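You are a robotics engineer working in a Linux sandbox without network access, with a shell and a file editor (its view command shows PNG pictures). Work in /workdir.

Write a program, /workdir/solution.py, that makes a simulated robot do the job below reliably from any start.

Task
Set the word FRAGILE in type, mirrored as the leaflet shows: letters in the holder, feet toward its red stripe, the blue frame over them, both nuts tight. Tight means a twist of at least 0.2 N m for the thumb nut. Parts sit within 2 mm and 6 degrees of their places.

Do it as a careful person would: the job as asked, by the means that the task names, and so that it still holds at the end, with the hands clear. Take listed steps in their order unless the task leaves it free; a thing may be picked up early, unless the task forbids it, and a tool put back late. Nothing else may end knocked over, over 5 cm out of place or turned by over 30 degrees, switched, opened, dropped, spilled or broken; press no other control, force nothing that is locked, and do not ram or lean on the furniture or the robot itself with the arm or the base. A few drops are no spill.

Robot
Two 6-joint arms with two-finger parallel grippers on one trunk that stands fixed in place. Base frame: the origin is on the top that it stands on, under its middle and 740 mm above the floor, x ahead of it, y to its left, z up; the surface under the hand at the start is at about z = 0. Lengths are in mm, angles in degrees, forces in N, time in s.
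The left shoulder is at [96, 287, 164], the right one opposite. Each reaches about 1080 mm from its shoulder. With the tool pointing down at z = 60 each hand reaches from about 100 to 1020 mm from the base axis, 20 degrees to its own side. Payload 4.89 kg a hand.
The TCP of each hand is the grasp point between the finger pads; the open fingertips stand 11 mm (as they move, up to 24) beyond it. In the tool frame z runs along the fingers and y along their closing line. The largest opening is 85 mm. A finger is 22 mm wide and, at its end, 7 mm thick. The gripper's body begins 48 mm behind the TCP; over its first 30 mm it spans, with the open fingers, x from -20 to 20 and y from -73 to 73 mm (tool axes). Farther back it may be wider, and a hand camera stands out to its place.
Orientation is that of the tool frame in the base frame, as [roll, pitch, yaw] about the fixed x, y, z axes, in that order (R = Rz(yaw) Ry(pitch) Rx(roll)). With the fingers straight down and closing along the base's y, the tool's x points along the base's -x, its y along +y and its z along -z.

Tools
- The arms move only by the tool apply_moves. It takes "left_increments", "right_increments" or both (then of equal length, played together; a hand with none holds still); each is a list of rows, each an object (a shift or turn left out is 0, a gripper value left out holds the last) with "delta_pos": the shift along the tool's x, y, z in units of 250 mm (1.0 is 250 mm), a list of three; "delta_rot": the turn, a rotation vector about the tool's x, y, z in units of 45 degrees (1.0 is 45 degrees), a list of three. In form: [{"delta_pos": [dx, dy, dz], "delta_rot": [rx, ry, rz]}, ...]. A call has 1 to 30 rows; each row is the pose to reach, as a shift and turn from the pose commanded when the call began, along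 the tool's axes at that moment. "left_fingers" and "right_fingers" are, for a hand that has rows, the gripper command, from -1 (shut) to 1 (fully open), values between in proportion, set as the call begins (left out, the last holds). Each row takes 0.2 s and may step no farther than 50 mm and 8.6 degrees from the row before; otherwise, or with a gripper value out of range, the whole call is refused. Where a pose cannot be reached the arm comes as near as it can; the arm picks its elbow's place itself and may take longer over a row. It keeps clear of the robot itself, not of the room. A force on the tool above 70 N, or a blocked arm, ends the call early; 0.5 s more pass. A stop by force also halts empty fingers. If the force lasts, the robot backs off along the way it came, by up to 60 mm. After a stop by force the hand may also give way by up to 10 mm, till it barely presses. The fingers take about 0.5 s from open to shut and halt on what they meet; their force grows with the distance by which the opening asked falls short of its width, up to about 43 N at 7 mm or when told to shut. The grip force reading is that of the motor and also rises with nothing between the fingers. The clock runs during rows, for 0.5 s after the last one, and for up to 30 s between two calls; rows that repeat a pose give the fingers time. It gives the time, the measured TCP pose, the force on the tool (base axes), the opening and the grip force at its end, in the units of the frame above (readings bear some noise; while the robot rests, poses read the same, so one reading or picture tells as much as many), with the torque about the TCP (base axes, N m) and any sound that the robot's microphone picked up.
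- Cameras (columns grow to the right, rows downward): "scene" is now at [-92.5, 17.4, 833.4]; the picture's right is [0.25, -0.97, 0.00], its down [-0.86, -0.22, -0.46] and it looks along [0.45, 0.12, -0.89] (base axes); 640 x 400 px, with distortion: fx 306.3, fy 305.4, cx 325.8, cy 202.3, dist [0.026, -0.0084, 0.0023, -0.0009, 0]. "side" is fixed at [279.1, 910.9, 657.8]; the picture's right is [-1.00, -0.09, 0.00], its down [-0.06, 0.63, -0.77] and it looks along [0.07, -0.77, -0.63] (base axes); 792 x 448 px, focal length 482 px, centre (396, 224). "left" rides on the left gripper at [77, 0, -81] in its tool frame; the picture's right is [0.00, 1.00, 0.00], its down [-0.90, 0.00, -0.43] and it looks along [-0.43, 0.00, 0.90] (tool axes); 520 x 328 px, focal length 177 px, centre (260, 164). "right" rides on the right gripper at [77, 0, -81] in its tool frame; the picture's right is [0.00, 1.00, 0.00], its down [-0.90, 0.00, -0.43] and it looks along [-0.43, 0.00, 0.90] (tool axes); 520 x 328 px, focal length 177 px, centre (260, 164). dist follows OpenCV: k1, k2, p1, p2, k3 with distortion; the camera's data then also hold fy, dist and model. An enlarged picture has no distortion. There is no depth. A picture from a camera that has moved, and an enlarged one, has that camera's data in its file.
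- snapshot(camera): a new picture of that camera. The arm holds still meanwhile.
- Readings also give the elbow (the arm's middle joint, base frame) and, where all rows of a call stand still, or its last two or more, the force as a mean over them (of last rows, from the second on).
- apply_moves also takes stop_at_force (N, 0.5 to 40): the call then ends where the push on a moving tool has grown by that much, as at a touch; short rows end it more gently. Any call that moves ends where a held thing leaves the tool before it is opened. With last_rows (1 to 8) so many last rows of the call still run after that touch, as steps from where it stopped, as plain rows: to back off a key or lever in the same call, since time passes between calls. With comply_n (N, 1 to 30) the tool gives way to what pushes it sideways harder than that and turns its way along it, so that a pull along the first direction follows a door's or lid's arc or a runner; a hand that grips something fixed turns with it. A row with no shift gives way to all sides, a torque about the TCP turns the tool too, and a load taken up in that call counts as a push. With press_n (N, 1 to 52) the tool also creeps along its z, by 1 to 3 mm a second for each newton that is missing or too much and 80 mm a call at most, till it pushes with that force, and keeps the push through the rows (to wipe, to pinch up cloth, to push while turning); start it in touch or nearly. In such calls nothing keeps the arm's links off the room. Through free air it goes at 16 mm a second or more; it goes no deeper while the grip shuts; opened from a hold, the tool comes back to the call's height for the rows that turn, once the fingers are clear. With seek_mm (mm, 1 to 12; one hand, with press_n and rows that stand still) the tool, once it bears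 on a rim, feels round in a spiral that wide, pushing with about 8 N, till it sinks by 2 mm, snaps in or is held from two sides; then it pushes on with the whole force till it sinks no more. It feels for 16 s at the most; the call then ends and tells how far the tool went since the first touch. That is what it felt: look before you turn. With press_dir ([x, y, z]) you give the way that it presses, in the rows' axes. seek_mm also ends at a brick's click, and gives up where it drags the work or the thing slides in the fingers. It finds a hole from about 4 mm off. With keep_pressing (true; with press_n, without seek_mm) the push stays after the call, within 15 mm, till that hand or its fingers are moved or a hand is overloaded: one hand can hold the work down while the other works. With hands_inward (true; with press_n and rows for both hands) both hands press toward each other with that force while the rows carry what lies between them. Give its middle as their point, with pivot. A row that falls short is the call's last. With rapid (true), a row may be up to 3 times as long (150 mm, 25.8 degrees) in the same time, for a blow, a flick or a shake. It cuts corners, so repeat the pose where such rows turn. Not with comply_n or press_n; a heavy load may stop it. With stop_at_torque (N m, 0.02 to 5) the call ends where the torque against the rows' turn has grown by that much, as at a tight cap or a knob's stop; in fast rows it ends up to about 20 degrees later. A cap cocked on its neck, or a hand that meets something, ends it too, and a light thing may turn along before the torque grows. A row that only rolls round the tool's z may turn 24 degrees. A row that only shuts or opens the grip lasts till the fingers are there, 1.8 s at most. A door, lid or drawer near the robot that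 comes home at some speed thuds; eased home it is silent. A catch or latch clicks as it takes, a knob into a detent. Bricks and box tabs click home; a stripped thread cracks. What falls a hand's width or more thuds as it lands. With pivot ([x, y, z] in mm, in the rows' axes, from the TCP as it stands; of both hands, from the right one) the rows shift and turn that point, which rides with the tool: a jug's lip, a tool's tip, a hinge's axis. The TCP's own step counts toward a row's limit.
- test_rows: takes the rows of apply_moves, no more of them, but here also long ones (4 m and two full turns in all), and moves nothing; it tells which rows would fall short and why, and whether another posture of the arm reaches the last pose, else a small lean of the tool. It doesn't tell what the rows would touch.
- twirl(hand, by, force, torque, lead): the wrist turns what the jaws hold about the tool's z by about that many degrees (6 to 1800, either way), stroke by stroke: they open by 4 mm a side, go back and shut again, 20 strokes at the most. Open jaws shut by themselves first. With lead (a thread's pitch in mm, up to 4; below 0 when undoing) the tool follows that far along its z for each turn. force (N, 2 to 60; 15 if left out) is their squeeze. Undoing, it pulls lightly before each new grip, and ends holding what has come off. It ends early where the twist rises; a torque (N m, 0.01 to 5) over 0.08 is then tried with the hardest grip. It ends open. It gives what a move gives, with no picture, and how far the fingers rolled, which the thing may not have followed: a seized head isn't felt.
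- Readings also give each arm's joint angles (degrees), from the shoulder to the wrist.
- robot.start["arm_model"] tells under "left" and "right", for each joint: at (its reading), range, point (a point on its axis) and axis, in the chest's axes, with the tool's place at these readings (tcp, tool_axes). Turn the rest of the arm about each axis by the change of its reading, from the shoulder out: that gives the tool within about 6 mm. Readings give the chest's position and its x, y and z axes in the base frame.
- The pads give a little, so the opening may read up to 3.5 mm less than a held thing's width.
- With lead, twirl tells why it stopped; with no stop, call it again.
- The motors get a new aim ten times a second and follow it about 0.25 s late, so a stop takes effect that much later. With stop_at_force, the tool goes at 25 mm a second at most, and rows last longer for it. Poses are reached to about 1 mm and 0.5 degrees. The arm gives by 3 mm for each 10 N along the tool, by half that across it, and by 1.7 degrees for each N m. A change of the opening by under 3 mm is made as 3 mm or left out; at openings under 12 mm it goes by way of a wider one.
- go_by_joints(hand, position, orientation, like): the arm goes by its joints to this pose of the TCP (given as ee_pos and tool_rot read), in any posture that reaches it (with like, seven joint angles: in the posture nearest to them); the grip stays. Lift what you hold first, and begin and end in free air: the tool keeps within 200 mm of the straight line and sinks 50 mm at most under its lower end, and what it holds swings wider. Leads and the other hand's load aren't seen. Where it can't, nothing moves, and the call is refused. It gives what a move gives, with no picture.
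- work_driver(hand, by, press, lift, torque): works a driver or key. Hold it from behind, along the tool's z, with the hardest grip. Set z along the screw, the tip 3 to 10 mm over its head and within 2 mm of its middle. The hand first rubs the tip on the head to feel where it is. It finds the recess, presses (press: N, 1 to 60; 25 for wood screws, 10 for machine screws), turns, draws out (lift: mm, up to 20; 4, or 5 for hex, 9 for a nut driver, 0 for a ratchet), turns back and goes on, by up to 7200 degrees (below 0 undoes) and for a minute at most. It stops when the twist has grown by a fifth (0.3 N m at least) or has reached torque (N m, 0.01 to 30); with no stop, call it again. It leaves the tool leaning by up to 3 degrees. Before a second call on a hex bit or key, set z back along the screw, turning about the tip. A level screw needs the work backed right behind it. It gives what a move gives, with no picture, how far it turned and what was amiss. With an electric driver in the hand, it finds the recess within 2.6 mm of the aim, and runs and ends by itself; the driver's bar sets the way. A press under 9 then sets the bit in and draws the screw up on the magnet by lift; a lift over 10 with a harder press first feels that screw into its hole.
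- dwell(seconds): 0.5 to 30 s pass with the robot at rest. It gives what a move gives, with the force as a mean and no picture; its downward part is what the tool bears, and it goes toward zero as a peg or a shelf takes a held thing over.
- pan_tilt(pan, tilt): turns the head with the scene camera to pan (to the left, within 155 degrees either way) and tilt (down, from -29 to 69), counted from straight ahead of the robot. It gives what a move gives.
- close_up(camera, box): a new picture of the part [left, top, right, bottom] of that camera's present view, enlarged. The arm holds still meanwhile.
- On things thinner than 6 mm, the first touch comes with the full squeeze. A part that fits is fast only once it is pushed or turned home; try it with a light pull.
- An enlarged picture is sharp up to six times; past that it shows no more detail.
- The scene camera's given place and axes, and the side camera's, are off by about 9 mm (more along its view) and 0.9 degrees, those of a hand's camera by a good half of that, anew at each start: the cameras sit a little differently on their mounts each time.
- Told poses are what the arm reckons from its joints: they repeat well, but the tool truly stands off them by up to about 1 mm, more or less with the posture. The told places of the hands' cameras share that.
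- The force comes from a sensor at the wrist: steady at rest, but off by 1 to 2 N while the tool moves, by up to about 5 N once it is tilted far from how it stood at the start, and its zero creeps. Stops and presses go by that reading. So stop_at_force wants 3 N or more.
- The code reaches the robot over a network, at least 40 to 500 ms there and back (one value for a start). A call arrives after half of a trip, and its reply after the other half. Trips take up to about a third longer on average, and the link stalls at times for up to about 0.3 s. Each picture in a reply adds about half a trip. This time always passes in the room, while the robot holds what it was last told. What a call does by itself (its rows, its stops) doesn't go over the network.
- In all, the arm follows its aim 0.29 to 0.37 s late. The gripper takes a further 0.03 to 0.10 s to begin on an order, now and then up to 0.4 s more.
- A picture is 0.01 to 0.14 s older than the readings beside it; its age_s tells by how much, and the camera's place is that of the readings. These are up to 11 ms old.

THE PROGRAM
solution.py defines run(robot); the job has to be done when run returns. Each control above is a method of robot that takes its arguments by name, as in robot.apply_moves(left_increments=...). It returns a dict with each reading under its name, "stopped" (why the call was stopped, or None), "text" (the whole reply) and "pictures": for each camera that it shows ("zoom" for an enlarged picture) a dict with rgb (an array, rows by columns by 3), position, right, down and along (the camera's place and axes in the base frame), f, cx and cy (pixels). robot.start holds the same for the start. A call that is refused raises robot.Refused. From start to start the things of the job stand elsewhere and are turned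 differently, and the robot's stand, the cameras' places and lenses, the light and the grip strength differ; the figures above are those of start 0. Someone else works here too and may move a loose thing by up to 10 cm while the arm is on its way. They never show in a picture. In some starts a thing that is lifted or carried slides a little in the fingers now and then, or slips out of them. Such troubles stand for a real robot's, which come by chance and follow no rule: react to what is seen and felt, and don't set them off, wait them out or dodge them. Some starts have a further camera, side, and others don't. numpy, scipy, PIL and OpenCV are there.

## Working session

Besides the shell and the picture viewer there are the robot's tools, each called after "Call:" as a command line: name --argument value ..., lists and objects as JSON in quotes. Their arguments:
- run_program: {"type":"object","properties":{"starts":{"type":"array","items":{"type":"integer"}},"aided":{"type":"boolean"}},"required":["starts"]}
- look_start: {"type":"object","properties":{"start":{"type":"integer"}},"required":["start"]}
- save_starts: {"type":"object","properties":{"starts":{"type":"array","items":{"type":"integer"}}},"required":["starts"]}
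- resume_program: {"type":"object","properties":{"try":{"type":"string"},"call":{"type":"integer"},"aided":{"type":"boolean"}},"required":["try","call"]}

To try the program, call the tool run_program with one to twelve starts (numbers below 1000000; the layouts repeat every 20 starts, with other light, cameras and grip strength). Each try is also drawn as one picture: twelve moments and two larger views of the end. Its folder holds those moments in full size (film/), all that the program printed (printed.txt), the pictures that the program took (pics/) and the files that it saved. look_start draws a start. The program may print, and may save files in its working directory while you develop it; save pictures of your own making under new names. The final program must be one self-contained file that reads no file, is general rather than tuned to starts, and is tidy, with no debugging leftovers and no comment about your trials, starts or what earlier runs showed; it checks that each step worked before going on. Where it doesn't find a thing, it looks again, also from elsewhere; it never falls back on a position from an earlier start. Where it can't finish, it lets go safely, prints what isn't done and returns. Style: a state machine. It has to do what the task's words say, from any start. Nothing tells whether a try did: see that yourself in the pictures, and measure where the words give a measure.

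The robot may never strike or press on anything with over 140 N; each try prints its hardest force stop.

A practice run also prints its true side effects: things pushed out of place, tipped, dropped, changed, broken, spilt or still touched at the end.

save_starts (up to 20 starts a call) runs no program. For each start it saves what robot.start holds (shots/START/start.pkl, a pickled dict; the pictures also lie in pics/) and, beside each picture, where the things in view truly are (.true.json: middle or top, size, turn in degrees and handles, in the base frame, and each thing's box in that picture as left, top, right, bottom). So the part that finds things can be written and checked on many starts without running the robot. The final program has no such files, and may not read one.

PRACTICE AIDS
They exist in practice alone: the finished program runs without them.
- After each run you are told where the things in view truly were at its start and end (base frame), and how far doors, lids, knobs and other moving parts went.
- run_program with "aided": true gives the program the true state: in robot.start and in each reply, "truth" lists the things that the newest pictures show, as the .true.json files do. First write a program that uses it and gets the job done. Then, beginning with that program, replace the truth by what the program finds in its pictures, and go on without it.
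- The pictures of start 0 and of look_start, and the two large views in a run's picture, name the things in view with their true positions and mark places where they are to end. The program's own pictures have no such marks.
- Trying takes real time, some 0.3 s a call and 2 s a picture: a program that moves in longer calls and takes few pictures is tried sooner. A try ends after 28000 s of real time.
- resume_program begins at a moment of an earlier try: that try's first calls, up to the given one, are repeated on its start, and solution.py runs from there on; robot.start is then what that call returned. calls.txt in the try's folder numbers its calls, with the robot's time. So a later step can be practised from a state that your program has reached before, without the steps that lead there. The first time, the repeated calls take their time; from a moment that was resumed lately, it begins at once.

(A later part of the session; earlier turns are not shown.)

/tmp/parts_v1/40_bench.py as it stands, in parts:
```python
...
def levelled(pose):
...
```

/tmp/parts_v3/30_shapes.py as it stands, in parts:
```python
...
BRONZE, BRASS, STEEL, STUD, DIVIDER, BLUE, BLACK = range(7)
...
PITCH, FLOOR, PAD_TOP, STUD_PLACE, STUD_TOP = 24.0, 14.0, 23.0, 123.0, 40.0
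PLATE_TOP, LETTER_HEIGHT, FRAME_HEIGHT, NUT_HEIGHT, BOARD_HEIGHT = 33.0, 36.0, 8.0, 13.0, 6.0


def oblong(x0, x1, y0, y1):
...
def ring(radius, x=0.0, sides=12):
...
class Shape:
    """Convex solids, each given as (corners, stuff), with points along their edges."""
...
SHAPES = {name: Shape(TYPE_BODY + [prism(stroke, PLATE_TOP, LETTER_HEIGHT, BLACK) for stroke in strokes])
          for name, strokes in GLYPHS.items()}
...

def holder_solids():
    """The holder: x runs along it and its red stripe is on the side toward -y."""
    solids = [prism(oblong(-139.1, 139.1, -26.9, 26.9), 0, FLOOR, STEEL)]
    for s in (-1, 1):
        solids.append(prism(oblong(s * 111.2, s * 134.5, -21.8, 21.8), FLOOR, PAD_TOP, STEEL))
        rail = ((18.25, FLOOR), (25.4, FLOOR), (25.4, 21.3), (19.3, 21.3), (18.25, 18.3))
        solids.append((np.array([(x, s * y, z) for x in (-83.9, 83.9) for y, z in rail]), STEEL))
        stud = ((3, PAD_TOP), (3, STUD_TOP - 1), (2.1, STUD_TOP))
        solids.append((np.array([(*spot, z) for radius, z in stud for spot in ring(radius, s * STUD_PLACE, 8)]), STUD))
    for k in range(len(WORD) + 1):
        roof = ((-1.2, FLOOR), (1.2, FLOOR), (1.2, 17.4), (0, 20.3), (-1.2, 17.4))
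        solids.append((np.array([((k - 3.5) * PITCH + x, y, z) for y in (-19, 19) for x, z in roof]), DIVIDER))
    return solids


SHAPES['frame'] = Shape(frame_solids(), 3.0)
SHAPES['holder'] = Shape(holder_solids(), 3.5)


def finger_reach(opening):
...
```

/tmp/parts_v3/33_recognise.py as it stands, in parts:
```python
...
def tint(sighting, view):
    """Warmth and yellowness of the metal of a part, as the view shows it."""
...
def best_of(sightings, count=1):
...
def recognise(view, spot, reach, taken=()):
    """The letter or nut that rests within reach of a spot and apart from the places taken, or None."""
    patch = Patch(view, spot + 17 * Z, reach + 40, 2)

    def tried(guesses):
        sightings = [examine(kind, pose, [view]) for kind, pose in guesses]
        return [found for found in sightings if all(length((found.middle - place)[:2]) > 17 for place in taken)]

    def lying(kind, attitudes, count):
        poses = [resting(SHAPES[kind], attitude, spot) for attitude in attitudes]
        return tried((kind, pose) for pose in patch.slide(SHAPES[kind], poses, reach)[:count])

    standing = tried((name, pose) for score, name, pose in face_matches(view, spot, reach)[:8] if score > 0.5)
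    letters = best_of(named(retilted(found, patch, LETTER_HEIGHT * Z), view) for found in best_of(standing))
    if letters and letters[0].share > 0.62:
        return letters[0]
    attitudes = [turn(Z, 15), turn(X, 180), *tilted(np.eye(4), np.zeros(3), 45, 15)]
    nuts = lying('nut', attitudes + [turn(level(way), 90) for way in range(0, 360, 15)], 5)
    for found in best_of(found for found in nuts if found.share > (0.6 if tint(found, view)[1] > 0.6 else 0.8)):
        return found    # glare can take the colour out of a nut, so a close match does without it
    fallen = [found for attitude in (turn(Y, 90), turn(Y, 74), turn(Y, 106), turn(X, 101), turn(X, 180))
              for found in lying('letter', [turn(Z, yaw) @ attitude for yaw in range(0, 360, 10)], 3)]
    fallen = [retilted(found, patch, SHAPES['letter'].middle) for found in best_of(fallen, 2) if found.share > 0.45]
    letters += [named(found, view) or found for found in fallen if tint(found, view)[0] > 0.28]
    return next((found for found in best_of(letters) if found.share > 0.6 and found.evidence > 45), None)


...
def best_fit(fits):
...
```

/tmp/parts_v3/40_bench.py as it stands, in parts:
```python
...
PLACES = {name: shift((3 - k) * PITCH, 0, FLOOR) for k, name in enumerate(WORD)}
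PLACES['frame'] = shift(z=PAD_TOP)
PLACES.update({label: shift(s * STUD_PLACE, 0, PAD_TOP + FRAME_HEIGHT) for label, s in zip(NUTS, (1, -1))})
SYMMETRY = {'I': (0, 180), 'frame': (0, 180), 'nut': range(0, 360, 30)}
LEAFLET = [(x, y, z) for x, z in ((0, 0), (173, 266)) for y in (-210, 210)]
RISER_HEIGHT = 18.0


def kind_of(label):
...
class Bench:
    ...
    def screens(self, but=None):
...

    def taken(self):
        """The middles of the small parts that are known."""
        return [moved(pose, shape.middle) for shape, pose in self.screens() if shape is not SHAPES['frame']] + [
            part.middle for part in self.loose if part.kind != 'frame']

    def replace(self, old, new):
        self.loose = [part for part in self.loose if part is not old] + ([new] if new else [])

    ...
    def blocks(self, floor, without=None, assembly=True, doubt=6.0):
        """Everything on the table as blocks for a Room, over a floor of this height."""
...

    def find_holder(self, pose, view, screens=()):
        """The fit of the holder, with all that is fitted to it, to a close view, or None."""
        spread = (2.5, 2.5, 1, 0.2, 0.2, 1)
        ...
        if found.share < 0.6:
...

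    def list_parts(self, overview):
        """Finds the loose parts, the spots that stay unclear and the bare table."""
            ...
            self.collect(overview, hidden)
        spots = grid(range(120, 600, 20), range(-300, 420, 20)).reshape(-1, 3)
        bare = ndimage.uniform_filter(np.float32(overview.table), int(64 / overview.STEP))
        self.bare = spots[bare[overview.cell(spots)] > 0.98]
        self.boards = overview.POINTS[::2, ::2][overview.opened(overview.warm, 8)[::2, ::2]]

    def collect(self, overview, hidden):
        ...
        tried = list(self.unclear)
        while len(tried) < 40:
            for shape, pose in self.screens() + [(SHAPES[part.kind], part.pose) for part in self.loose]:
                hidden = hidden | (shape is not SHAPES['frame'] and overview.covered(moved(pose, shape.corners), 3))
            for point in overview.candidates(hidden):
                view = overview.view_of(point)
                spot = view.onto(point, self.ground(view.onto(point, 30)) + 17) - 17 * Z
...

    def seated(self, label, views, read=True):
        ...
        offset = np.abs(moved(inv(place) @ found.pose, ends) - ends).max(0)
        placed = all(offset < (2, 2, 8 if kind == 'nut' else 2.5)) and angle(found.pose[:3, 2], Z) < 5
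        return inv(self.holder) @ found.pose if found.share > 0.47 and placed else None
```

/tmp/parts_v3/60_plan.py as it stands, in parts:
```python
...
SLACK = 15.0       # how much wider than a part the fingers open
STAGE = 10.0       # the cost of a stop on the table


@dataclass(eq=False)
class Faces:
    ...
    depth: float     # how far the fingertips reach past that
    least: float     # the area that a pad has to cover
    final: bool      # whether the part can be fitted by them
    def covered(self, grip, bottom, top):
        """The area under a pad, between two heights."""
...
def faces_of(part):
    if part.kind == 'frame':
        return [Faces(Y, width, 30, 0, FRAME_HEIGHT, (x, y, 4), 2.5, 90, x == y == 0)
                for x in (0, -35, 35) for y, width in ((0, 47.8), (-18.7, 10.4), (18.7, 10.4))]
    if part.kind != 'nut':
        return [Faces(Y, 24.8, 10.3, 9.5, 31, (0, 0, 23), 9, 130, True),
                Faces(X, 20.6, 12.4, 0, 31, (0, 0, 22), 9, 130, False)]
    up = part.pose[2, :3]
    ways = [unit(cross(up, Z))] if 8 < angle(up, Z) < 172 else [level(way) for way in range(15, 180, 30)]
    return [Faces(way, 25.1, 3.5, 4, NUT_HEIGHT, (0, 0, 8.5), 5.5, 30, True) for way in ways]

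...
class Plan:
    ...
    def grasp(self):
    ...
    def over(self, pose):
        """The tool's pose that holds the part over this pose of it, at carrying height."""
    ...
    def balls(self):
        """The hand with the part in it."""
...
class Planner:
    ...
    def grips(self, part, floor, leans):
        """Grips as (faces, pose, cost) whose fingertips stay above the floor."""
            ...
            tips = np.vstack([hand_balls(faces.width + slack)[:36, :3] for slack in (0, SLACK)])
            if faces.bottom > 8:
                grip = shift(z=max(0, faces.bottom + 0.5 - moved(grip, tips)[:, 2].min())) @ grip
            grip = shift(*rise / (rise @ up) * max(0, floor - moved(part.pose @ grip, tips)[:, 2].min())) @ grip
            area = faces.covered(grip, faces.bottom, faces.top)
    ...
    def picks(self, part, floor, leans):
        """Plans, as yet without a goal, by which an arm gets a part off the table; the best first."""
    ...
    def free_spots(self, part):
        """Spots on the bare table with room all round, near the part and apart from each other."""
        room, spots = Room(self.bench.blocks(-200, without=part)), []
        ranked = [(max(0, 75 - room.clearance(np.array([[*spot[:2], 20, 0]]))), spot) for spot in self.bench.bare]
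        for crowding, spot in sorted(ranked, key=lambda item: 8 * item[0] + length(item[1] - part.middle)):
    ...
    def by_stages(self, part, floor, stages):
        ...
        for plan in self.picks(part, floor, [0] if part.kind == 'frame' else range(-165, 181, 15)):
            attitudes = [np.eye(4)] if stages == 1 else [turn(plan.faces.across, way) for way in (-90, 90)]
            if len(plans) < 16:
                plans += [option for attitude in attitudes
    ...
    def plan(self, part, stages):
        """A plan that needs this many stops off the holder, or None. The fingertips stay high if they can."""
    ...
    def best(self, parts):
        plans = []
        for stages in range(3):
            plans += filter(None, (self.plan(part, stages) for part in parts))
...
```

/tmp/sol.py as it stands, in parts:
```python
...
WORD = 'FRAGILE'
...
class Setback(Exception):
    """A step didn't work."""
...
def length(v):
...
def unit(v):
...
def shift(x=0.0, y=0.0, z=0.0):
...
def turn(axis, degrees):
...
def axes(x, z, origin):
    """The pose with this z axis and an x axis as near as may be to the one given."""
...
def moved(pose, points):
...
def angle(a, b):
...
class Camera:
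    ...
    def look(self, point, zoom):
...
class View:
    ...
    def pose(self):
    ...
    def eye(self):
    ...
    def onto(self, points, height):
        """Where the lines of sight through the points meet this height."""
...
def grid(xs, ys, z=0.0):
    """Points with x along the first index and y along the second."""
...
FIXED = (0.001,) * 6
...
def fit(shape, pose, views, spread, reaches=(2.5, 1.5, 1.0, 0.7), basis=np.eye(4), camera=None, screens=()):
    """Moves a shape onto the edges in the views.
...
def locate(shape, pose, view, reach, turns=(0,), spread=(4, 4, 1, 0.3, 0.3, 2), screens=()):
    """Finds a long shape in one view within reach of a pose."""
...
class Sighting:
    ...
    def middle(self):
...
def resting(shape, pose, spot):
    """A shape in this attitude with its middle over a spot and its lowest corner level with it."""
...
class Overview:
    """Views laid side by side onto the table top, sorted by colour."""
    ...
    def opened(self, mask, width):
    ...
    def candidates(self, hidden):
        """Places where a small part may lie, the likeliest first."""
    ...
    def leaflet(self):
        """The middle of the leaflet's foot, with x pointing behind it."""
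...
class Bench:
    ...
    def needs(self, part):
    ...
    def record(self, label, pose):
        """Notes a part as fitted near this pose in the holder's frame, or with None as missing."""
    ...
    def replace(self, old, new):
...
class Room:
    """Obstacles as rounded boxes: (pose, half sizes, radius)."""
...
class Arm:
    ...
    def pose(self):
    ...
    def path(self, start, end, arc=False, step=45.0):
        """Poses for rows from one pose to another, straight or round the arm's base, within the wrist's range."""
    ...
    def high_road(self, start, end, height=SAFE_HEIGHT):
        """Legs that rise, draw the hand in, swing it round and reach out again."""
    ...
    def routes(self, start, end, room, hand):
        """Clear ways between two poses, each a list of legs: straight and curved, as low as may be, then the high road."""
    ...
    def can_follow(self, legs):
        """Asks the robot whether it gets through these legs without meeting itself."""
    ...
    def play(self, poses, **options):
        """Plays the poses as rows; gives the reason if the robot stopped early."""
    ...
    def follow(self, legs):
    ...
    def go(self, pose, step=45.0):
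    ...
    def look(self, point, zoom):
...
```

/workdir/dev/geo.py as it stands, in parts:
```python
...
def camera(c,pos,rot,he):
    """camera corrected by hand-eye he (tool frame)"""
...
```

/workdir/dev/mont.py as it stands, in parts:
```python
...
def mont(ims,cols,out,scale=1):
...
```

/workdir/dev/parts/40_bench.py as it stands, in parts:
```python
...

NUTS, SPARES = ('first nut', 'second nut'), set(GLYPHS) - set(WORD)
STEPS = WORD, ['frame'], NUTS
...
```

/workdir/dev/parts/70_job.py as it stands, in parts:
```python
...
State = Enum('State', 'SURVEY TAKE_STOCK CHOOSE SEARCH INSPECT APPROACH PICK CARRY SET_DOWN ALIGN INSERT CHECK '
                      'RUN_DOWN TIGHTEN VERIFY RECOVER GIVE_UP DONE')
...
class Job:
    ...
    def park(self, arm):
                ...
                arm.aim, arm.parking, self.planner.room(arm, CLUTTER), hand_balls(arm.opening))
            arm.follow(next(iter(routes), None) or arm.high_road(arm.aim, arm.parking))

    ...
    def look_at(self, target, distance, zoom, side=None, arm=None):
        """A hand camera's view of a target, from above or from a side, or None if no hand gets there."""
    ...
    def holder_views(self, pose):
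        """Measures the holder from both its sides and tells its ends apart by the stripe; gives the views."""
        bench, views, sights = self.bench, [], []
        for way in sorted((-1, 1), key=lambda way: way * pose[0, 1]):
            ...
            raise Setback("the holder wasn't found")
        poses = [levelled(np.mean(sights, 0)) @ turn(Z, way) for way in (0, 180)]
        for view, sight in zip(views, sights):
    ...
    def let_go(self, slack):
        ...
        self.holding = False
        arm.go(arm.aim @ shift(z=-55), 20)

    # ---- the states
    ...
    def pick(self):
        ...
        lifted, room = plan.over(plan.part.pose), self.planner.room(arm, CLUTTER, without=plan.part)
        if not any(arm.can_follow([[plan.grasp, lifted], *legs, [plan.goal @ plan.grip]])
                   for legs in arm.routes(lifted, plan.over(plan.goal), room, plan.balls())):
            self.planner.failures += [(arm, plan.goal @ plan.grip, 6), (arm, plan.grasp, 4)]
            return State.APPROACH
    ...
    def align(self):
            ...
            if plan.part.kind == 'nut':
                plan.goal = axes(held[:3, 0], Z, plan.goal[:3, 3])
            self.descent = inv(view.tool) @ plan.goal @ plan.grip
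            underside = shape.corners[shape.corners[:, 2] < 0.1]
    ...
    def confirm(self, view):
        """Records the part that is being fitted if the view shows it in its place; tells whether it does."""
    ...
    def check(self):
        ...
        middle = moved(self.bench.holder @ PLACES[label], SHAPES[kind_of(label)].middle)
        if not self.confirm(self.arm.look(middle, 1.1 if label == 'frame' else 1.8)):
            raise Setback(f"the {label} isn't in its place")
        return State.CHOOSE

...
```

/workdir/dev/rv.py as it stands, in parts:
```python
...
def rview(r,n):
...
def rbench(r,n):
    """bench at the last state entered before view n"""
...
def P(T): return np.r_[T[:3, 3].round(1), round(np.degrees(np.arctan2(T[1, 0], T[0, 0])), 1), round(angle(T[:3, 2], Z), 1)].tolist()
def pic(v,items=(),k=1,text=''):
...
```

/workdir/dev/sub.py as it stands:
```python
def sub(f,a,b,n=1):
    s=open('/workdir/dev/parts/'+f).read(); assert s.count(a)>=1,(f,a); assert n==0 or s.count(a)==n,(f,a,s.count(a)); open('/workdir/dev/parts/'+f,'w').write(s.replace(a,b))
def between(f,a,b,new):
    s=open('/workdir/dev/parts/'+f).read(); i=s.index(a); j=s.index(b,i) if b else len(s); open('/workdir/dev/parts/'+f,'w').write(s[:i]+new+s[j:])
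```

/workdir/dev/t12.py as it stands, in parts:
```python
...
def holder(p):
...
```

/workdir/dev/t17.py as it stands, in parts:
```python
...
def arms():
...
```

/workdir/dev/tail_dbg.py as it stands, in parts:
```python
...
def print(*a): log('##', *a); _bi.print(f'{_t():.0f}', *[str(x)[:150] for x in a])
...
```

View /tmp/v/a.png

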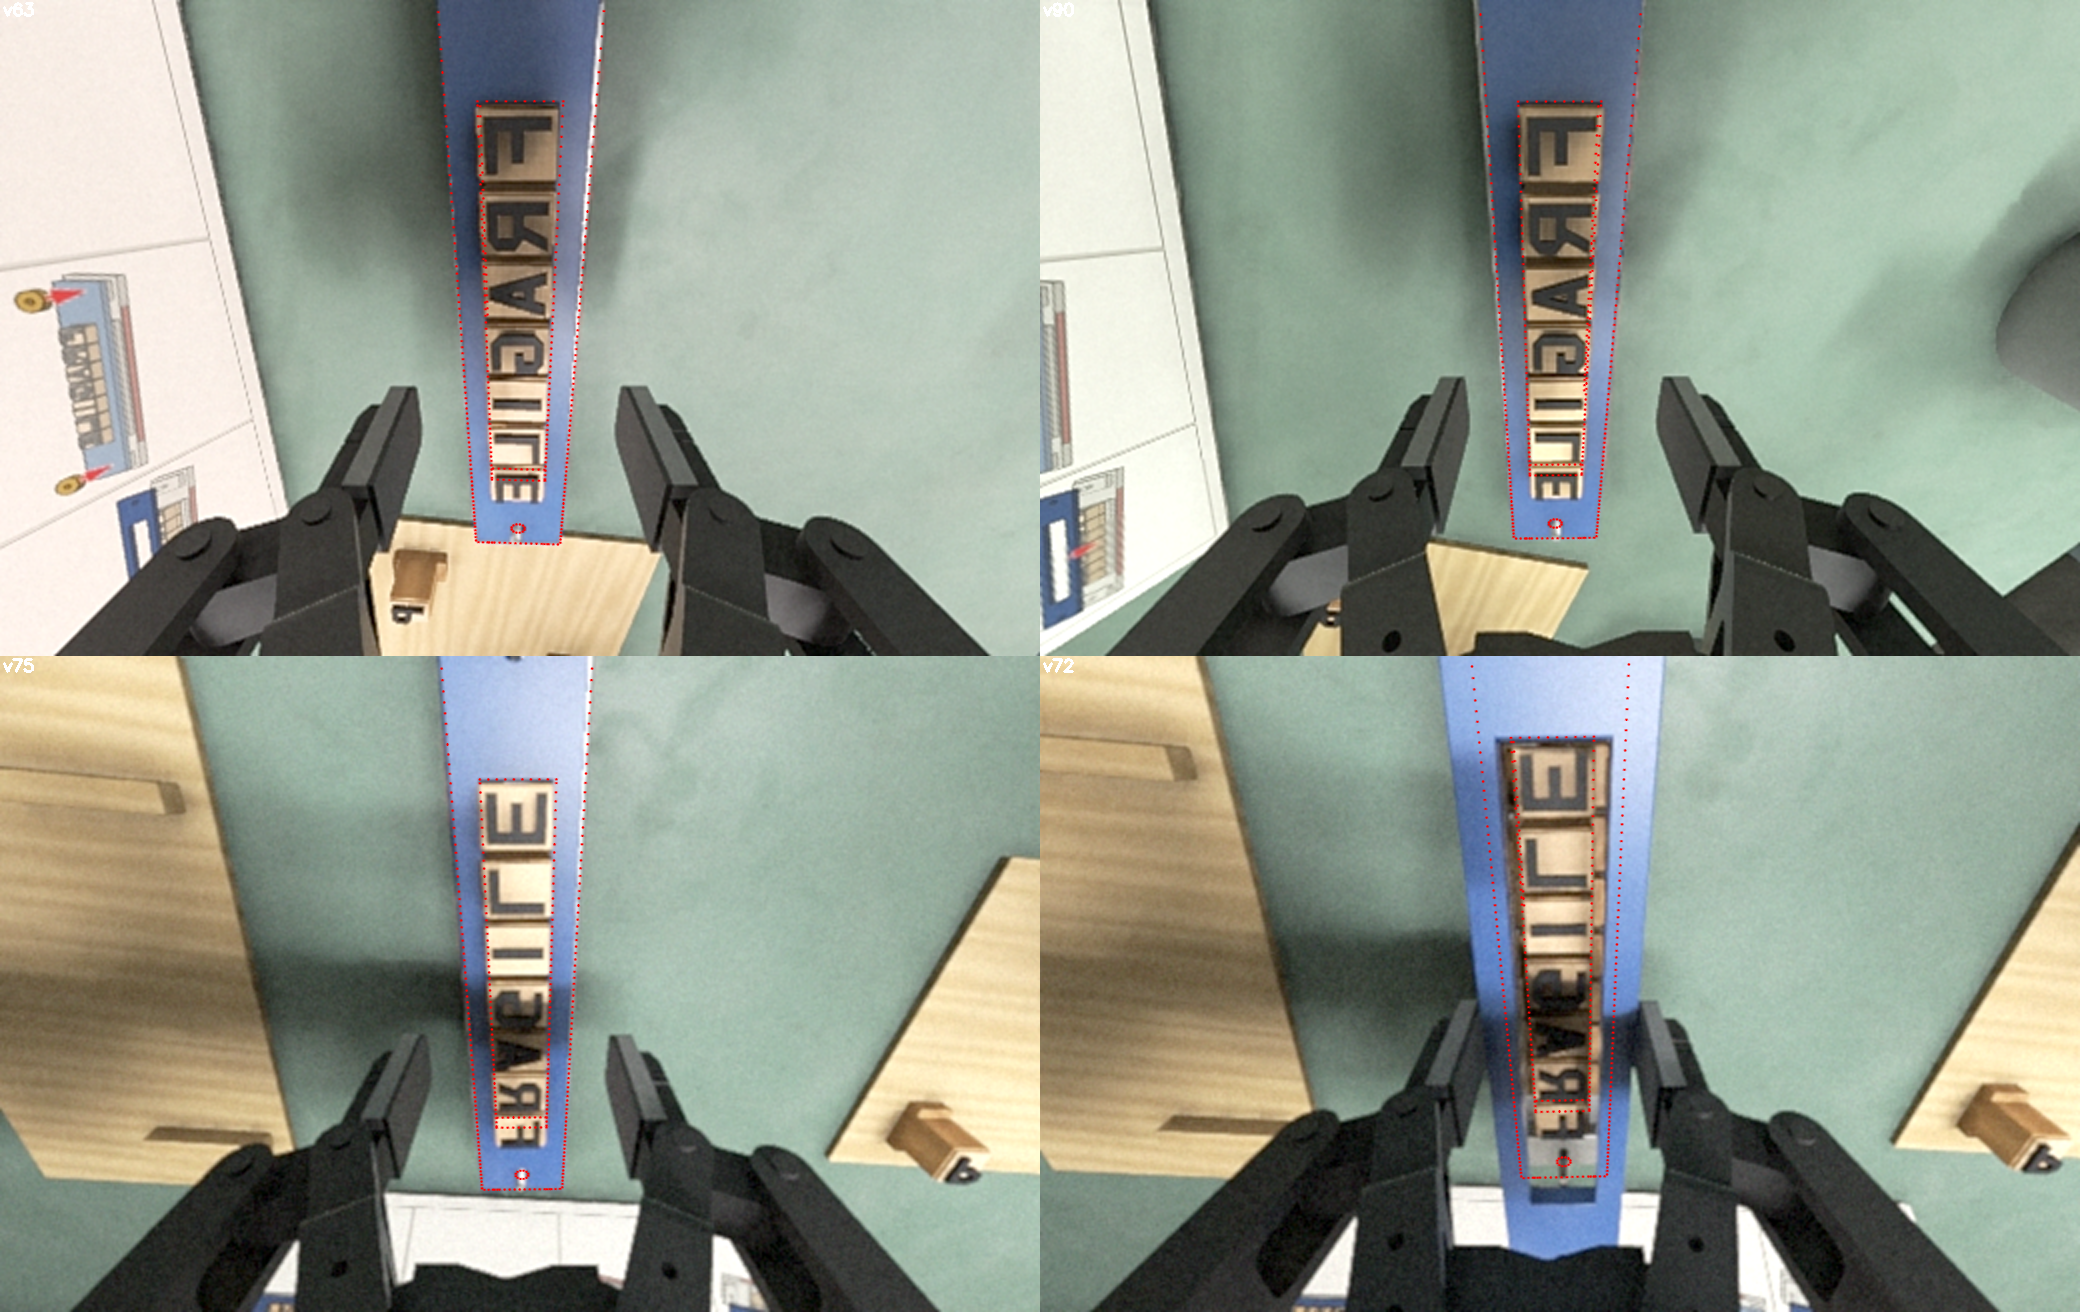

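```bash
cd /workdir/dev; python - <<'E'
from sub import *
# holder: always search widely when taking stock, and make the views agree
between('40_bench.py','    def find_holder(','    def list_parts(','''    def holder_near(self, pose, view, screens=()):
        return best_fit([fit(self.assembly, pose, [view], HOLDER_SPREAD, screens=screens),
                         locate(self.assembly, pose, view, 6, (-1, 0, 1), HOLDER_SPREAD, screens)])

    def holder_around(self, pose, view, screens=()):
        return locate(self.assembly, pose, view, 50, range(-6, 7, 2), HOLDER_SPREAD, screens)

    def find_holder(self, pose, view, screens=()):
        """The fit of the holder, with all that is fitted to it, to a close view, or None."""
        found = self.holder_near(pose, view, screens)
        if found.share < 0.6:
            wider = self.holder_around(pose, view, screens)
            found = wider if wider.share > found.share + 0.08 else found
        return found if found.share > 0.38 else None

    def agree_on_holder(self, pose, views):
        """A fit to each view, all of them at one place: the holder's slots also match when it is a slot off."""
        guesses = [pose] + [levelled(self.holder_around(pose, view).pose) for view in views]
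        return max(([self.holder_near(guess, view) for view in views] for guess in guesses),
                   key=lambda fits: sum(found.share for found in fits))

    def find_stud(self, label, holder, view, screens):
        """Where a nut's stud stands in a view. The frame has play on it and so is no good guide."""
        place = holder @ PLACES[label]
        place = shift(*view.onto(place[:3, 3], PLACES[label][2, 3])) @ levelled(shift(*-place[:3, 3]) @ place)
        found = fit(SHAPES['stud'], place, [view], (2, 2) + FIXED[2:], screens=screens)
        return found.pose if found.share > 0.55 else place

''')
sub('40_bench.py',"RISER_HEIGHT = 18.0\n","RISER_HEIGHT = 18.0\nHOLDER_SPREAD = (2.5, 2.5, 1, 0.2, 0.2, 1)\n")
sub('40_bench.py',"placed = all(offset < (2, 2, 8 if kind == 'nut' else 2.5)) and","placed = all(offset < (2, 2, {'nut': 8, 'frame': 4}.get(kind, 2.5))) and")
sub('40_bench.py',"grid(range(120, 600, 20), range(-300, 420, 20))","grid(range(160, 600, 20), range(-300, 420, 20))")
sub('30_shapes.py','''def holder_solids():''','''def stud_solid(x, bottom, sides):
    sections = ((3, bottom), (3, STUD_TOP - 1), (2.1, STUD_TOP))
    return np.array([(*spot, z) for radius, z in sections for spot in ring(radius, x, sides)]), STUD


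def holder_solids():''')
sub('30_shapes.py','''        stud = ((3, PAD_TOP), (3, STUD_TOP - 1), (2.1, STUD_TOP))
        solids.append((np.array([(*spot, z) for radius, z in stud for spot in ring(radius, s * STUD_PLACE, 8)]), STUD))
''','''        solids.append(stud_solid(s * STUD_PLACE, PAD_TOP, 8))
''')
sub('30_shapes.py','''SHAPES['holder'] = Shape(holder_solids(), 3.5)
''','''SHAPES['holder'] = Shape(holder_solids(), 3.5)
SHAPES['stud'] = Shape([(stud_solid(0, FRAME_TOP, 12)[0] - FRAME_TOP * Z, STUD)], 0.8)    # as it stands out of the frame
''')
sub('30_shapes.py','''BOARD_HEIGHT = 33.0, 36.0, 8.0, 13.0, 6.0
''','''BOARD_HEIGHT = 33.0, 36.0, 8.0, 13.0, 6.0
FRAME_TOP = PAD_TOP + FRAME_HEIGHT
''')
sub('40_bench.py','PAD_TOP + FRAME_HEIGHT','FRAME_TOP',0)
between('70_job.py',"        bench, views, sights = self.bench, [], []","        poses = [levelled(np.mean",'''        bench, sides = self.bench, sorted((pose[:3, 1], -pose[:3, 1]), key=lambda side: side[0])
        views = list(filter(None, (self.look_at(moved(pose, 20 * Z), 200, 1.3, unit(Z + 0.6 * side)) for side in sides)))
        matches = [(view, found.pose) for view, found in zip(views, bench.agree_on_holder(pose, views)) if found.share > 0.38]
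        if not matches:
            raise Setback("the holder wasn't found")
        views, sights = zip(*matches)
''')
sub('70_job.py','''                plan.goal = axes(held[:3, 0], Z, plan.goal[:3, 3])
''','''                plan.goal = axes(held[:3, 0], Z, self.bench.find_stud(plan.label, holder, view, [(shape, held)])[:3, 3])
''')
sub('70_job.py','''arm.follow(next(iter(routes), None) or arm.high_road(arm.aim, arm.parking))''','''arm.follow(next(filter(arm.can_follow, routes), None) or arm.high_road(arm.aim, arm.parking))''')
sub('70_job.py','''        if not any(arm.can_follow([[plan.grasp, lifted], *legs, [plan.goal @ plan.grip]])
                   for legs in arm.routes(lifted, plan.over(plan.goal), room, plan.balls())):
''','''        if not arm.can_follow([[plan.grasp], [lifted]]):
            self.planner.failures.append((arm, plan.grasp, np.inf))
            return State.APPROACH
        if not any(arm.can_follow([[lifted], *legs, [plan.goal @ plan.grip]])
                   for legs in arm.routes(lifted, plan.over(plan.goal), room, plan.balls())):
''')
sub('70_job.py','''        arm.go(arm.aim @ shift(z=-55), 20)
''','''        if arm.play(arm.path(arm.aim, arm.aim @ shift(z=-55), step=20)):
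            arm.go(shift(z=40) @ arm.aim, 20)
''')
sub('70_job.py','''        if not self.confirm(self.arm.look(middle, 1.1 if label == 'frame' else 1.8)):
            raise Setback(f"the {label} isn't in its place")
''','''        zoom = 1.1 if label == 'frame' else 1.8
        if not self.confirm(self.arm.look(middle, zoom)):
            view = self.look_at(middle, 190, zoom, unit(Z - 0.6 * self.bench.holder[:3, 1] * np.sign(self.bench.holder[0, 1])))
            if not (view and self.confirm(view)):
                raise Setback(f"the {label} isn't in its place")
''')
sub('33_recognise.py',"best_of(found for found in nuts if found.share > (0.6 if tint(found, view)[1] > 0.6 else 0.8)):","best_of(found for found in nuts if found.evidence > 15 and found.share > (0.6 if tint(found, view)[1] > 0.6 else 0.8)):")
sub('60_plan.py','''        room, spots = Room(self.bench.blocks(-200, without=part)), []
''','''        bases = [(shift(*arm.shoulder[:2]), (0, 0, 100), 170) for arm in self.arms]
        room, spots = Room(self.bench.blocks(-200, without=part) + bases), []
''')
E
grep -h 'recognise.*-> nut' /workdir/runs/0{19,24}*/log.txt | sed 's/.*sh \([0-9.]*\) ev \([-0-9]*\).*/\2 \1/' | sort -n | awk '{printf "%s/%s ",$1,$2}' | cut -c1-400; echo; cat t17.py; ./lg.sh 024_start173 885 1000 set_f | grep -v seated
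```

```text
2/0.98 45/0.83 46/0.84 46/0.86 47/0.77 47/0.85 47/0.86 47/0.86 48/0.78 49/0.76 49/0.77 51/0.77 52/0.81 52/0.81 52/0.90 53/0.88 53/0.90 53/0.91 54/0.80 54/0.81 54/0.83 54/0.83 54/0.84 54/0.84 54/0.84 54/0.86 54/0.90 55/0.81 55/0.81 55/0.81 55/0.82 55/0.84 55/0.90 56/0.82 56/0.82 56/0.82 56/0.82 56/0.84 56/0.85 56/0.85 56/0.85 56/0.93 57/0.83 57/0.83 57/0.83 57/0.83 57/0.83 57/0.83 57/0.84 57/0.84 5

# offline planner test
from refit import *
import sys
from multiprocessing import Pool
R=pickle.load(open('data/benches.pkl','rb'))
def arms():
    out=[]
    for n in('left','right'):
        a=Arm.__new__(Arm); a.name=n; a.side=1 if n=='right' else -1; a.shoulder=np.array([60.,-420*a.side,164]); a.parking=a.tucked(-150*a.side); a.aim=a.parking; out.append(a)
    return out
def one(s):
    r=R[s]; B=Bench(); B.holder,B.leaflet,B.risers,B.bare=r['holder'],r['leaflet'],r['risers'],r['bare']; B.loose=[Sighting(k,p,1,1) for k,p in r['loose']]
    B.boards=np.zeros((1,3)); A=arms(); P=Planner(B,A); out=[]
    while B.wanted and len(out)<20:
        t=time.time(); p=P.best([x for x in B.loose if B.needs(x)])
        if p is None: out.append(f'NONE {B.wanted}'); break
        a=p.arm
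        for o in A:
            if o is not a: o.aim=o.parking
        r1=next(a.routes(a.aim,p.standoff,P.room(a,CLUTTER),hand_balls(p.faces.width+SLACK)),None)
        r2=next(a.routes(p.over(p.part.pose),p.over(p.goal),P.room(a,CLUTTER,without=p.part),p.balls()),None)
        a.aim=p.over(p.goal)
        n=lambda r:'X' if r is None else sum(map(len,r))
        out.append(f"{p.part.kind}{a.name[0]}"+('' if p.label else f"[stage lean {angle(p.grasp[:3,2],-Z):.0f}>{angle((p.goal@p.grip)[:3,2],-Z):.0f} tilt>{angle(p.goal[:3,2],Z):.0f} w{p.faces.width:.0f} at {p.goal[:2,3].round()}]")+f"({p.cost:.0f},{n(r1)},{n(r2)},{time.time()-t:.0f}s)")
        if p.label: B.replace(p.part,None); B.record(p.label,inv(B.holder)@p.goal)
        else: B.replace(p.part,replace(p.part,pose=p.goal))
    return f'{s} '+' '.join(out)
if __name__=="__main__":
 S=[int(a) for a in sys.argv[1:]] or list(R)
 print("\n".join(Pool(2).map(one,S)))
 887.5 feel False to [278.2 -274.1 31.2 64.4 180.0] at [278.8 -274.5 31.4 64.3 180.0] F [-1. 0. 0.]
 889.0 CARRY second nut
 890.5 call apply_moves stopped in row 4 (right hand): the held thing left the tool
 890.5 ## CARRY: the right arm stopped: stopped in row 4 (right hand): the held thing left the tool
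 890.5 RECOVER second nut
 890.5 SURVEY second nut
 904.3 TAKE_STOCK second nut
 922.7 travel right [248.8 69.7 118.2 -165.0 180.0] True
 922.7 find_holder v138 ([259.3 72.5 -0.4 -74.5 0.3] 0.71) [2.0s]
 931.3 travel right [269.8 74.8 118.2 15.0 180.0] True
 931.3 find_holder v139 ([258.4 71.6 -0.4 -74.7 0.3] 0.71) [2.1s]
 931.3 holder_views [138 139] [258.9 72.0 0.0 -74.6 0.0] [4.5s]
 931.3 recognise v135 [ 304. -289. 3.] -> nut [312.3 -294.1 13.1 -7.6 180.0] sh 0.90 ev 79
 931.3 recognise v120 [214. 414. 3.] -> T [218.0 423.3 6.0 -93.0 0.0] sh 0.77 ev 136
 931.3 recognise v123 [329. 303. 3.] -> P [341.4 309.0 0.1 -88.2 0.0] sh 0.76 ev 136
 931.3 CHOOSE second nut
 931.3 SEARCH 
 931.3 INSPECT 
 947.1 travel right [284.6 -278.7 94.1 -30.0 180.0] True
 947.1 recognise v140 [ 312. -294. 3.] -> nut [311.8 -293.1 13.3 -7.9 180.0] sh 0.87 ev 67
 947.1 APPROACH 
 947.1 CHOOSE 
 947.1 SEARCH 
 969.3 travel left [231.4 649.3 107.1 -105.0 180.0] True
 969.3 CHOOSE 
 969.3 SEARCH 
 969.3 test_rows 23 left hand would fall short: row 4 5 6 7 8 9 10 11 12 13 14 15 16 17 18 19 20 21 22 23 (row 4: the arm would meet the robot's body; short by 28.0 
 982.6 travel left [380.8 -171.1 107.1 120.0 180.0] True
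 982.6 CHOOSE 
 982.6 SEARCH 
 982.6 CHOOSE 
 982.6 SEARCH 
 990.1 travel left [174.2 -170.5 107.1 105.0 180.0] True
 990.1 CHOOSE 
 990.1 SEARCH 
 997.1 travel left [302.2 444.2 91.2 -150.0 160.0] True
 997.1 CHOOSE 
 997.1 SEARCH 
```

```bash
cd /workdir/dev; python - <<'E'
from sub import *
sub('60_plan.py','''    least: float     # the area''','''    lowest: float    # the height that fingers coming from above stay over
    least: float     # the area''')
sub('60_plan.py','(x, y, 4), 2.5, 90,','(x, y, 4), 2.5, 0, 90,')
sub('60_plan.py','(0, 0, 23), 9, 130,','(0, 0, 23), 9, 10, 130,')
sub('60_plan.py','(0, 0, 22), 9, 130,','(0, 0, 22), 9, 2, 130,')
sub('60_plan.py','(0, 0, 8.5), 5.5, 30,','(0, 0, 8.5), 5.5, 1.5, 30,')
sub('60_plan.py','''            if faces.bottom > 8:
                grip = shift(z=max(0, faces.bottom + 0.5 - moved(grip, tips)[:, 2].min())) @ grip
''','''            if abs(lean) < 90:
                grip = shift(z=max(0, faces.lowest - moved(grip, tips)[:, 2].min())) @ grip
''')
E
cat > t36.py <<'E'
from rv import *
from t17 import arms
from multiprocessing import Pool
def one(job):
    name,kind,att,spot=job
    B=rbench('024_start173',141); B.loose=[x for x in B.loose if x.kind!='nut']
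    if kind!='nut':
        for l in ('first nut','frame')+((kind,) if kind in WORD else ()): B.record(l,None)
    B.loose.append(Sighting(kind,resting(SHAPES[kind],att,np.array(spot,float)),1,1))
    A=arms(); P=Planner(B,A); out=[]
    for _ in range(4):
        t=time.time(); p=P.best([x for x in B.loose if B.needs(x)])
        if p is None: out.append(f'NONE {time.time()-t:.0f}s'); break
        a=p.arm
        for o in A:
            if o is not a: o.aim=o.parking
        a.aim=p.over(p.goal)
        out.append(f"{p.part.kind}{a.name[0]}"+('' if p.label else f"[lean {angle(p.grasp[:3,2],-Z):.0f}>{angle((p.goal@p.grip)[:3,2],-Z):.0f} tilt>{angle(p.goal[:3,2],Z):.0f} w{p.faces.width:.0f} area {p.faces.covered(p.grip,p.faces.bottom,p.faces.top)} at {p.goal[:2,3].round()}]")+f"({p.cost:.0f},{time.time()-t:.0f}s)")
        if p.label: break
        B.replace(p.part,replace(p.part,pose=p.goal))
    return f'{name} {spot} '+' '.join(out)
if __name__=='__main__':
    J=[]
    for spot in ((312,-293,0),(330,-200,6),(420,0,0),(170,100,0),(350,160,0)):
        J+=[('flip','nut',turn(X,180),spot),('edge','nut',turn(Z,40)@turn(X,90)@turn(Z,15),spot),('lean','nut',turn(Z,100)@turn(X,34),spot)]
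    J+=[('on frame','nut',turn(X,180),(240,150,31)),('on letters','nut',turn(X,180),(259,72,50)),('on letters','nut',turn(X,0),(259,72,50))]
    print('\n'.join(Pool(2).map(one,J,1)))
E
OMP_NUM_THREADS=1 python t36.py
```

```text
flip (312, -293, 0) NONE 1s
edge (312, -293, 0) nutr[lean 30>60 tilt>0 w25 area 42 at [ 420. -300.]](18,0s) nutr(3,0s)
lean (312, -293, 0) nutr(4,0s)
flip (330, -200, 6) nutr[lean 30>60 tilt>90 w25 area 39 at [ 362. -306.]](28,4s) nutr[lean 30>60 tilt>0 w25 area 42 at [ 360. -300.]](18,1s) nutr(3,0s)
edge (330, -200, 6) nutr[lean 30>60 tilt>0 w25 area 61 at [ 420. -300.]](17,0s) nutr(3,0s)
lean (330, -200, 6) nutr(4,0s)
flip (420, 0, 0) NONE 2s
edge (420, 0, 0) NONE 0s
lean (420, 0, 0) NONE 1s
flip (170, 100, 0) nutr[lean 30>60 tilt>90 w25 area 36 at [155.  45.]](27,4s) nutr[lean 30>60 tilt>0 w25 area 42 at [160.  40.]](17,1s) nutr(2,0s)
edge (170, 100, 0) nutl[lean 0>0 tilt>90 w25 area 63 at [135. 105.]](21,1s) nutr[lean 30>60 tilt>0 w25 area 42 at [140. -20.]](20,1s) nutr(2,0s)
lean (170, 100, 0) nutr(4,0s)
flip (350, 160, 0) nutr[lean 30>60 tilt>90 w25 area 36 at [358. 106.]](28,4s) nutr[lean 30>60 tilt>0 w25 area 42 at [360. 100.]](17,1s) nutr(2,0s)
edge (350, 160, 0) nutl[lean 0>0 tilt>90 w25 area 63 at [338. 166.]](21,2s) nutl[lean 30>60 tilt>0 w25 area 42 at [340. 160.]](18,1s) nutl(2,0s)
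lean (350, 160, 0) nutr[lean 4>30 tilt>0 w25 area 57 at [340. 160.]](12,0s) nutr(2,0s)
on frame (240, 150, 31) NONE 1s
on letters (259, 72, 50) nutr[lean 30>60 tilt>90 w25 area 63 at [155.  45.]](27,2s) nutr[lean 30>60 tilt>0 w25 area 42 at [160.  40.]](17,0s) nutr(2,0s)
on letters (259, 72, 50) nutr(1,0s)
```

```bash
cd /workdir/dev; python - <<'E'
from sub import *
sub('60_plan.py','''            attitudes = [np.eye(4)] if stages == 1 else [turn(plan.faces.across, way) for way in (-90, 90)]
''','''            attitudes = [turn(plan.faces.across, way) for way in TILTS[stages]]
''')
sub('60_plan.py','''STAGE = 10.0       # the cost of a stop on the table
''','''STAGE = 10.0       # the cost of a stop on the table
TILTS = {1: [0], 2: [-90, 90], 3: [180]}    # how a part is set down when it has so many stops before it
''')
sub('60_plan.py','for stages in range(3):','for stages in range(len(TILTS) + 1):')
E
cat > t37.py <<'E'
from rv import *
from t17 import arms
B=rbench('024_start173',141); A=arms(); P=Planner(B,A); n=[x for x in B.loose if x.kind=='nut'][0]
print(P,n.pose.round(1),B.leaflet.round(1), np.sort(length(B.boards[:,:2]-n.middle[:2]))[:30].round(0))
for fl in (7,1.5):
    print(fl,[(f.across.round(1).tolist(),round(angle((n.pose@g)[:3,2],-Z)),round(c,1)) for f,g,c in P.grips(n,fl,range(-165,181,15))])
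    print([(p.arm.name,round(angle(p.grasp[:3,2],-Z)),round(p.cost,1)) for p in P.picks(n,fl,range(-165,181,15))])
p=P.best([n]); print(p and (p.cost,p.goal.round()))
v=rview('024_start173',140); mont([pic(v,[(SHAPES['nut'],n.pose)],2)],1,'/tmp/v/a.png')
E
rm /tmp/v/a.png; OMP_NUM_THREADS=1 python t37.py
```

```text
<sol.Planner object at 0x7ff0a7ac1d30> [[   1.    -0.1   -0.   311.8]
 [  -0.1   -1.     0.  -293.1]
 [  -0.    -0.    -1.    13.3]
 [   0.     0.     0.     1. ]] [[  1.   0.   0. 431.]
 [  0.   1.   0.  91.]
 [  0.   0.   1.   0.]
 [  0.   0.   0.   1.]] [ 1.  3.  4.  4.  5.  5.  5.  6.  7.  7.  8.  8.  8.  8.  8.  9.  9.  9. 10. 10. 10. 10. 11. 11. 12. 12. 12. 12. 12. 12.]
7 []
[]
1.5 []
[]
None
```

View /tmp/v/a.png

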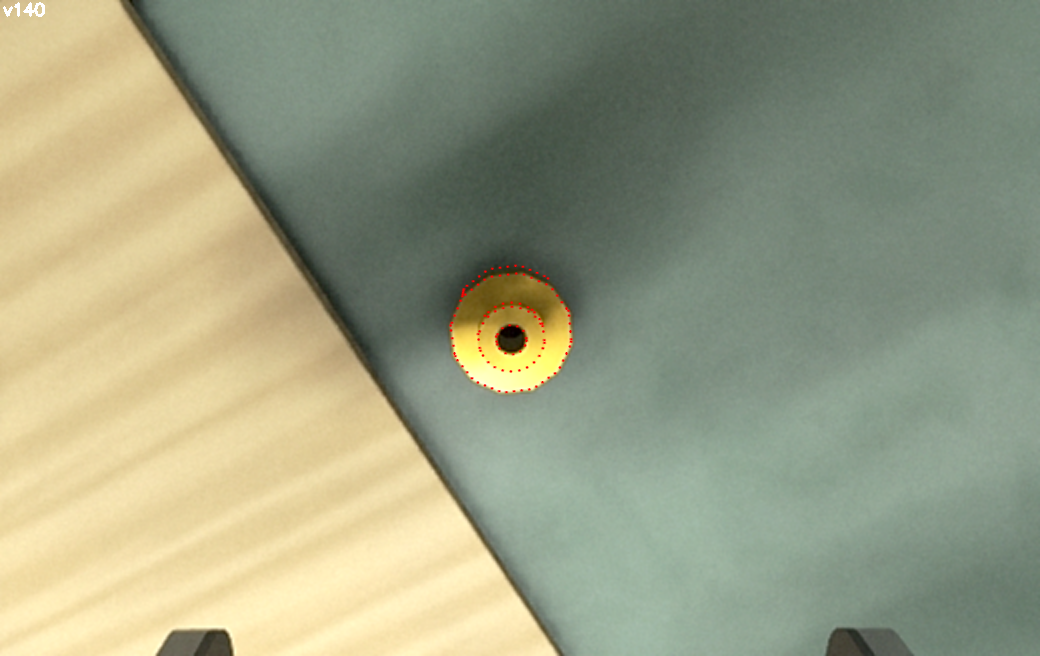

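```bash
cd /workdir/dev; python - <<'E'
from sub import *
sub('40_bench.py','''        self.boards = overview.POINTS[::2, ::2][overview.opened(overview.warm, 8)[::2, ::2]]
''','''        wood = overview.opened(overview.warm & ~self.hidden_by_parts(overview), 8)
        self.boards = overview.POINTS[::2, ::2][wood[::2, ::2]]

    def hidden_by_parts(self, overview):
        """The part of the table that the known letters and nuts hide."""
        return np.any([overview.covered(moved(pose, shape.corners), 3) for shape, pose in self.small_parts()], 0)
''')
between('40_bench.py','    def taken(self):','    def replace(','''    def small_parts(self):
        """The letters and nuts that are known, as shapes with their poses."""
        parts = self.screens() + [(SHAPES[part.kind], part.pose) for part in self.loose]
        return [(shape, pose) for shape, pose in parts if shape is not SHAPES['frame']]

    def taken(self):
        return [moved(pose, shape.middle) for shape, pose in self.small_parts()]

''')
sub('40_bench.py','''            for shape, pose in self.screens() + [(SHAPES[part.kind], part.pose) for part in self.loose]:
                hidden = hidden | (shape is not SHAPES['frame'] and overview.covered(moved(pose, shape.corners), 3))
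            for point in overview.candidates(hidden):
''','''            for point in overview.candidates(hidden | self.hidden_by_parts(overview)):
''')
E
cat > t37.py <<'E'
from rv import *
from t17 import arms
r='024_start173'
B=rbench(r,141); A=arms(); 
vs=[rview(r,n) for n in range(118,138)]; print([v.camera.name for v in vs][::5])
vs=[v for v in vs if v.camera.name=='scene']; cam=vs[0].camera; cam.spread=[20,20,20,.08,.08,.9]
for v in vs: v.camera=cam
fit(B.assembly,B.holder,vs,FIXED,(2,1.5,1,1,.7,.7),camera=cam)
O=Overview(vs); B.list_parts(O); print([(x.kind,P(x.pose)) for x in B.loose],B.unclear)
PL=Planner(B,A); n=[x for x in B.loose if x.kind=='nut'][0]
print(np.sort(length(B.boards[:,:2]-n.middle[:2]))[:30].round(0))
for k in range(3):
    p=PL.best([n]); print(p and (p.cost,P(p.grasp),P(p.goal),P(p.goal@p.grip)))
    m=replace(n,pose=p.goal); B.replace(n,m); n=m
E
OMP_NUM_THREADS=1 python t37.py
```

```text
['scene', 'scene', 'scene', 'scene']
[('nut', [312.3, -294.0, 13.1, -7.5, 180.0]), ('T', [218.0, 423.3, 6.0, -93.0, 0.0]), ('P', [341.4, 309.1, 0.1, -88.2, 0.0])] [array([223.96258951, 618.9049728 ,   3.        ]), array([ 364.51219421, -144.35746382,    3.        ]), array([138.07116442, 451.0262783 ,   3.        ]), array([ 165.40025422, -140.45330813,    3.        ]), array([251.29167932, 413.93679928,   3.        ]), array([231.77090089, 451.0262783 ,   3.        ])]
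[30. 30. 30. 31. 31. 32. 32. 34. 34. 34. 34. 34. 35. 35. 36. 36. 36. 36. 37. 38. 38. 38. 38. 38. 39. 39. 39. 39. 40. 40.]
(np.float64(27.50421630147938), [324.5, -299.1, 24.2, 157.5, 135.0], [415.4, -295.4, 12.6, 45.0, 90.0], [407.5, -287.5, 25.7, 135.0, 135.0])
(np.float64(17.93566891899568), [430.3, -310.3, 31.9, -45.0, 150.0], [420.0, -300.0, 0.0, 120.0, 0.0], [406.3, -286.3, 21.2, -45.0, 120.0])
(np.float64(2.5788524683224114), [420.0, -300.0, 31.2, 165.0, 180.0], [226.2, 190.6, 31.0, -164.6, 0.0], [226.2, 190.6, 62.1, -119.6, 180.0])
```

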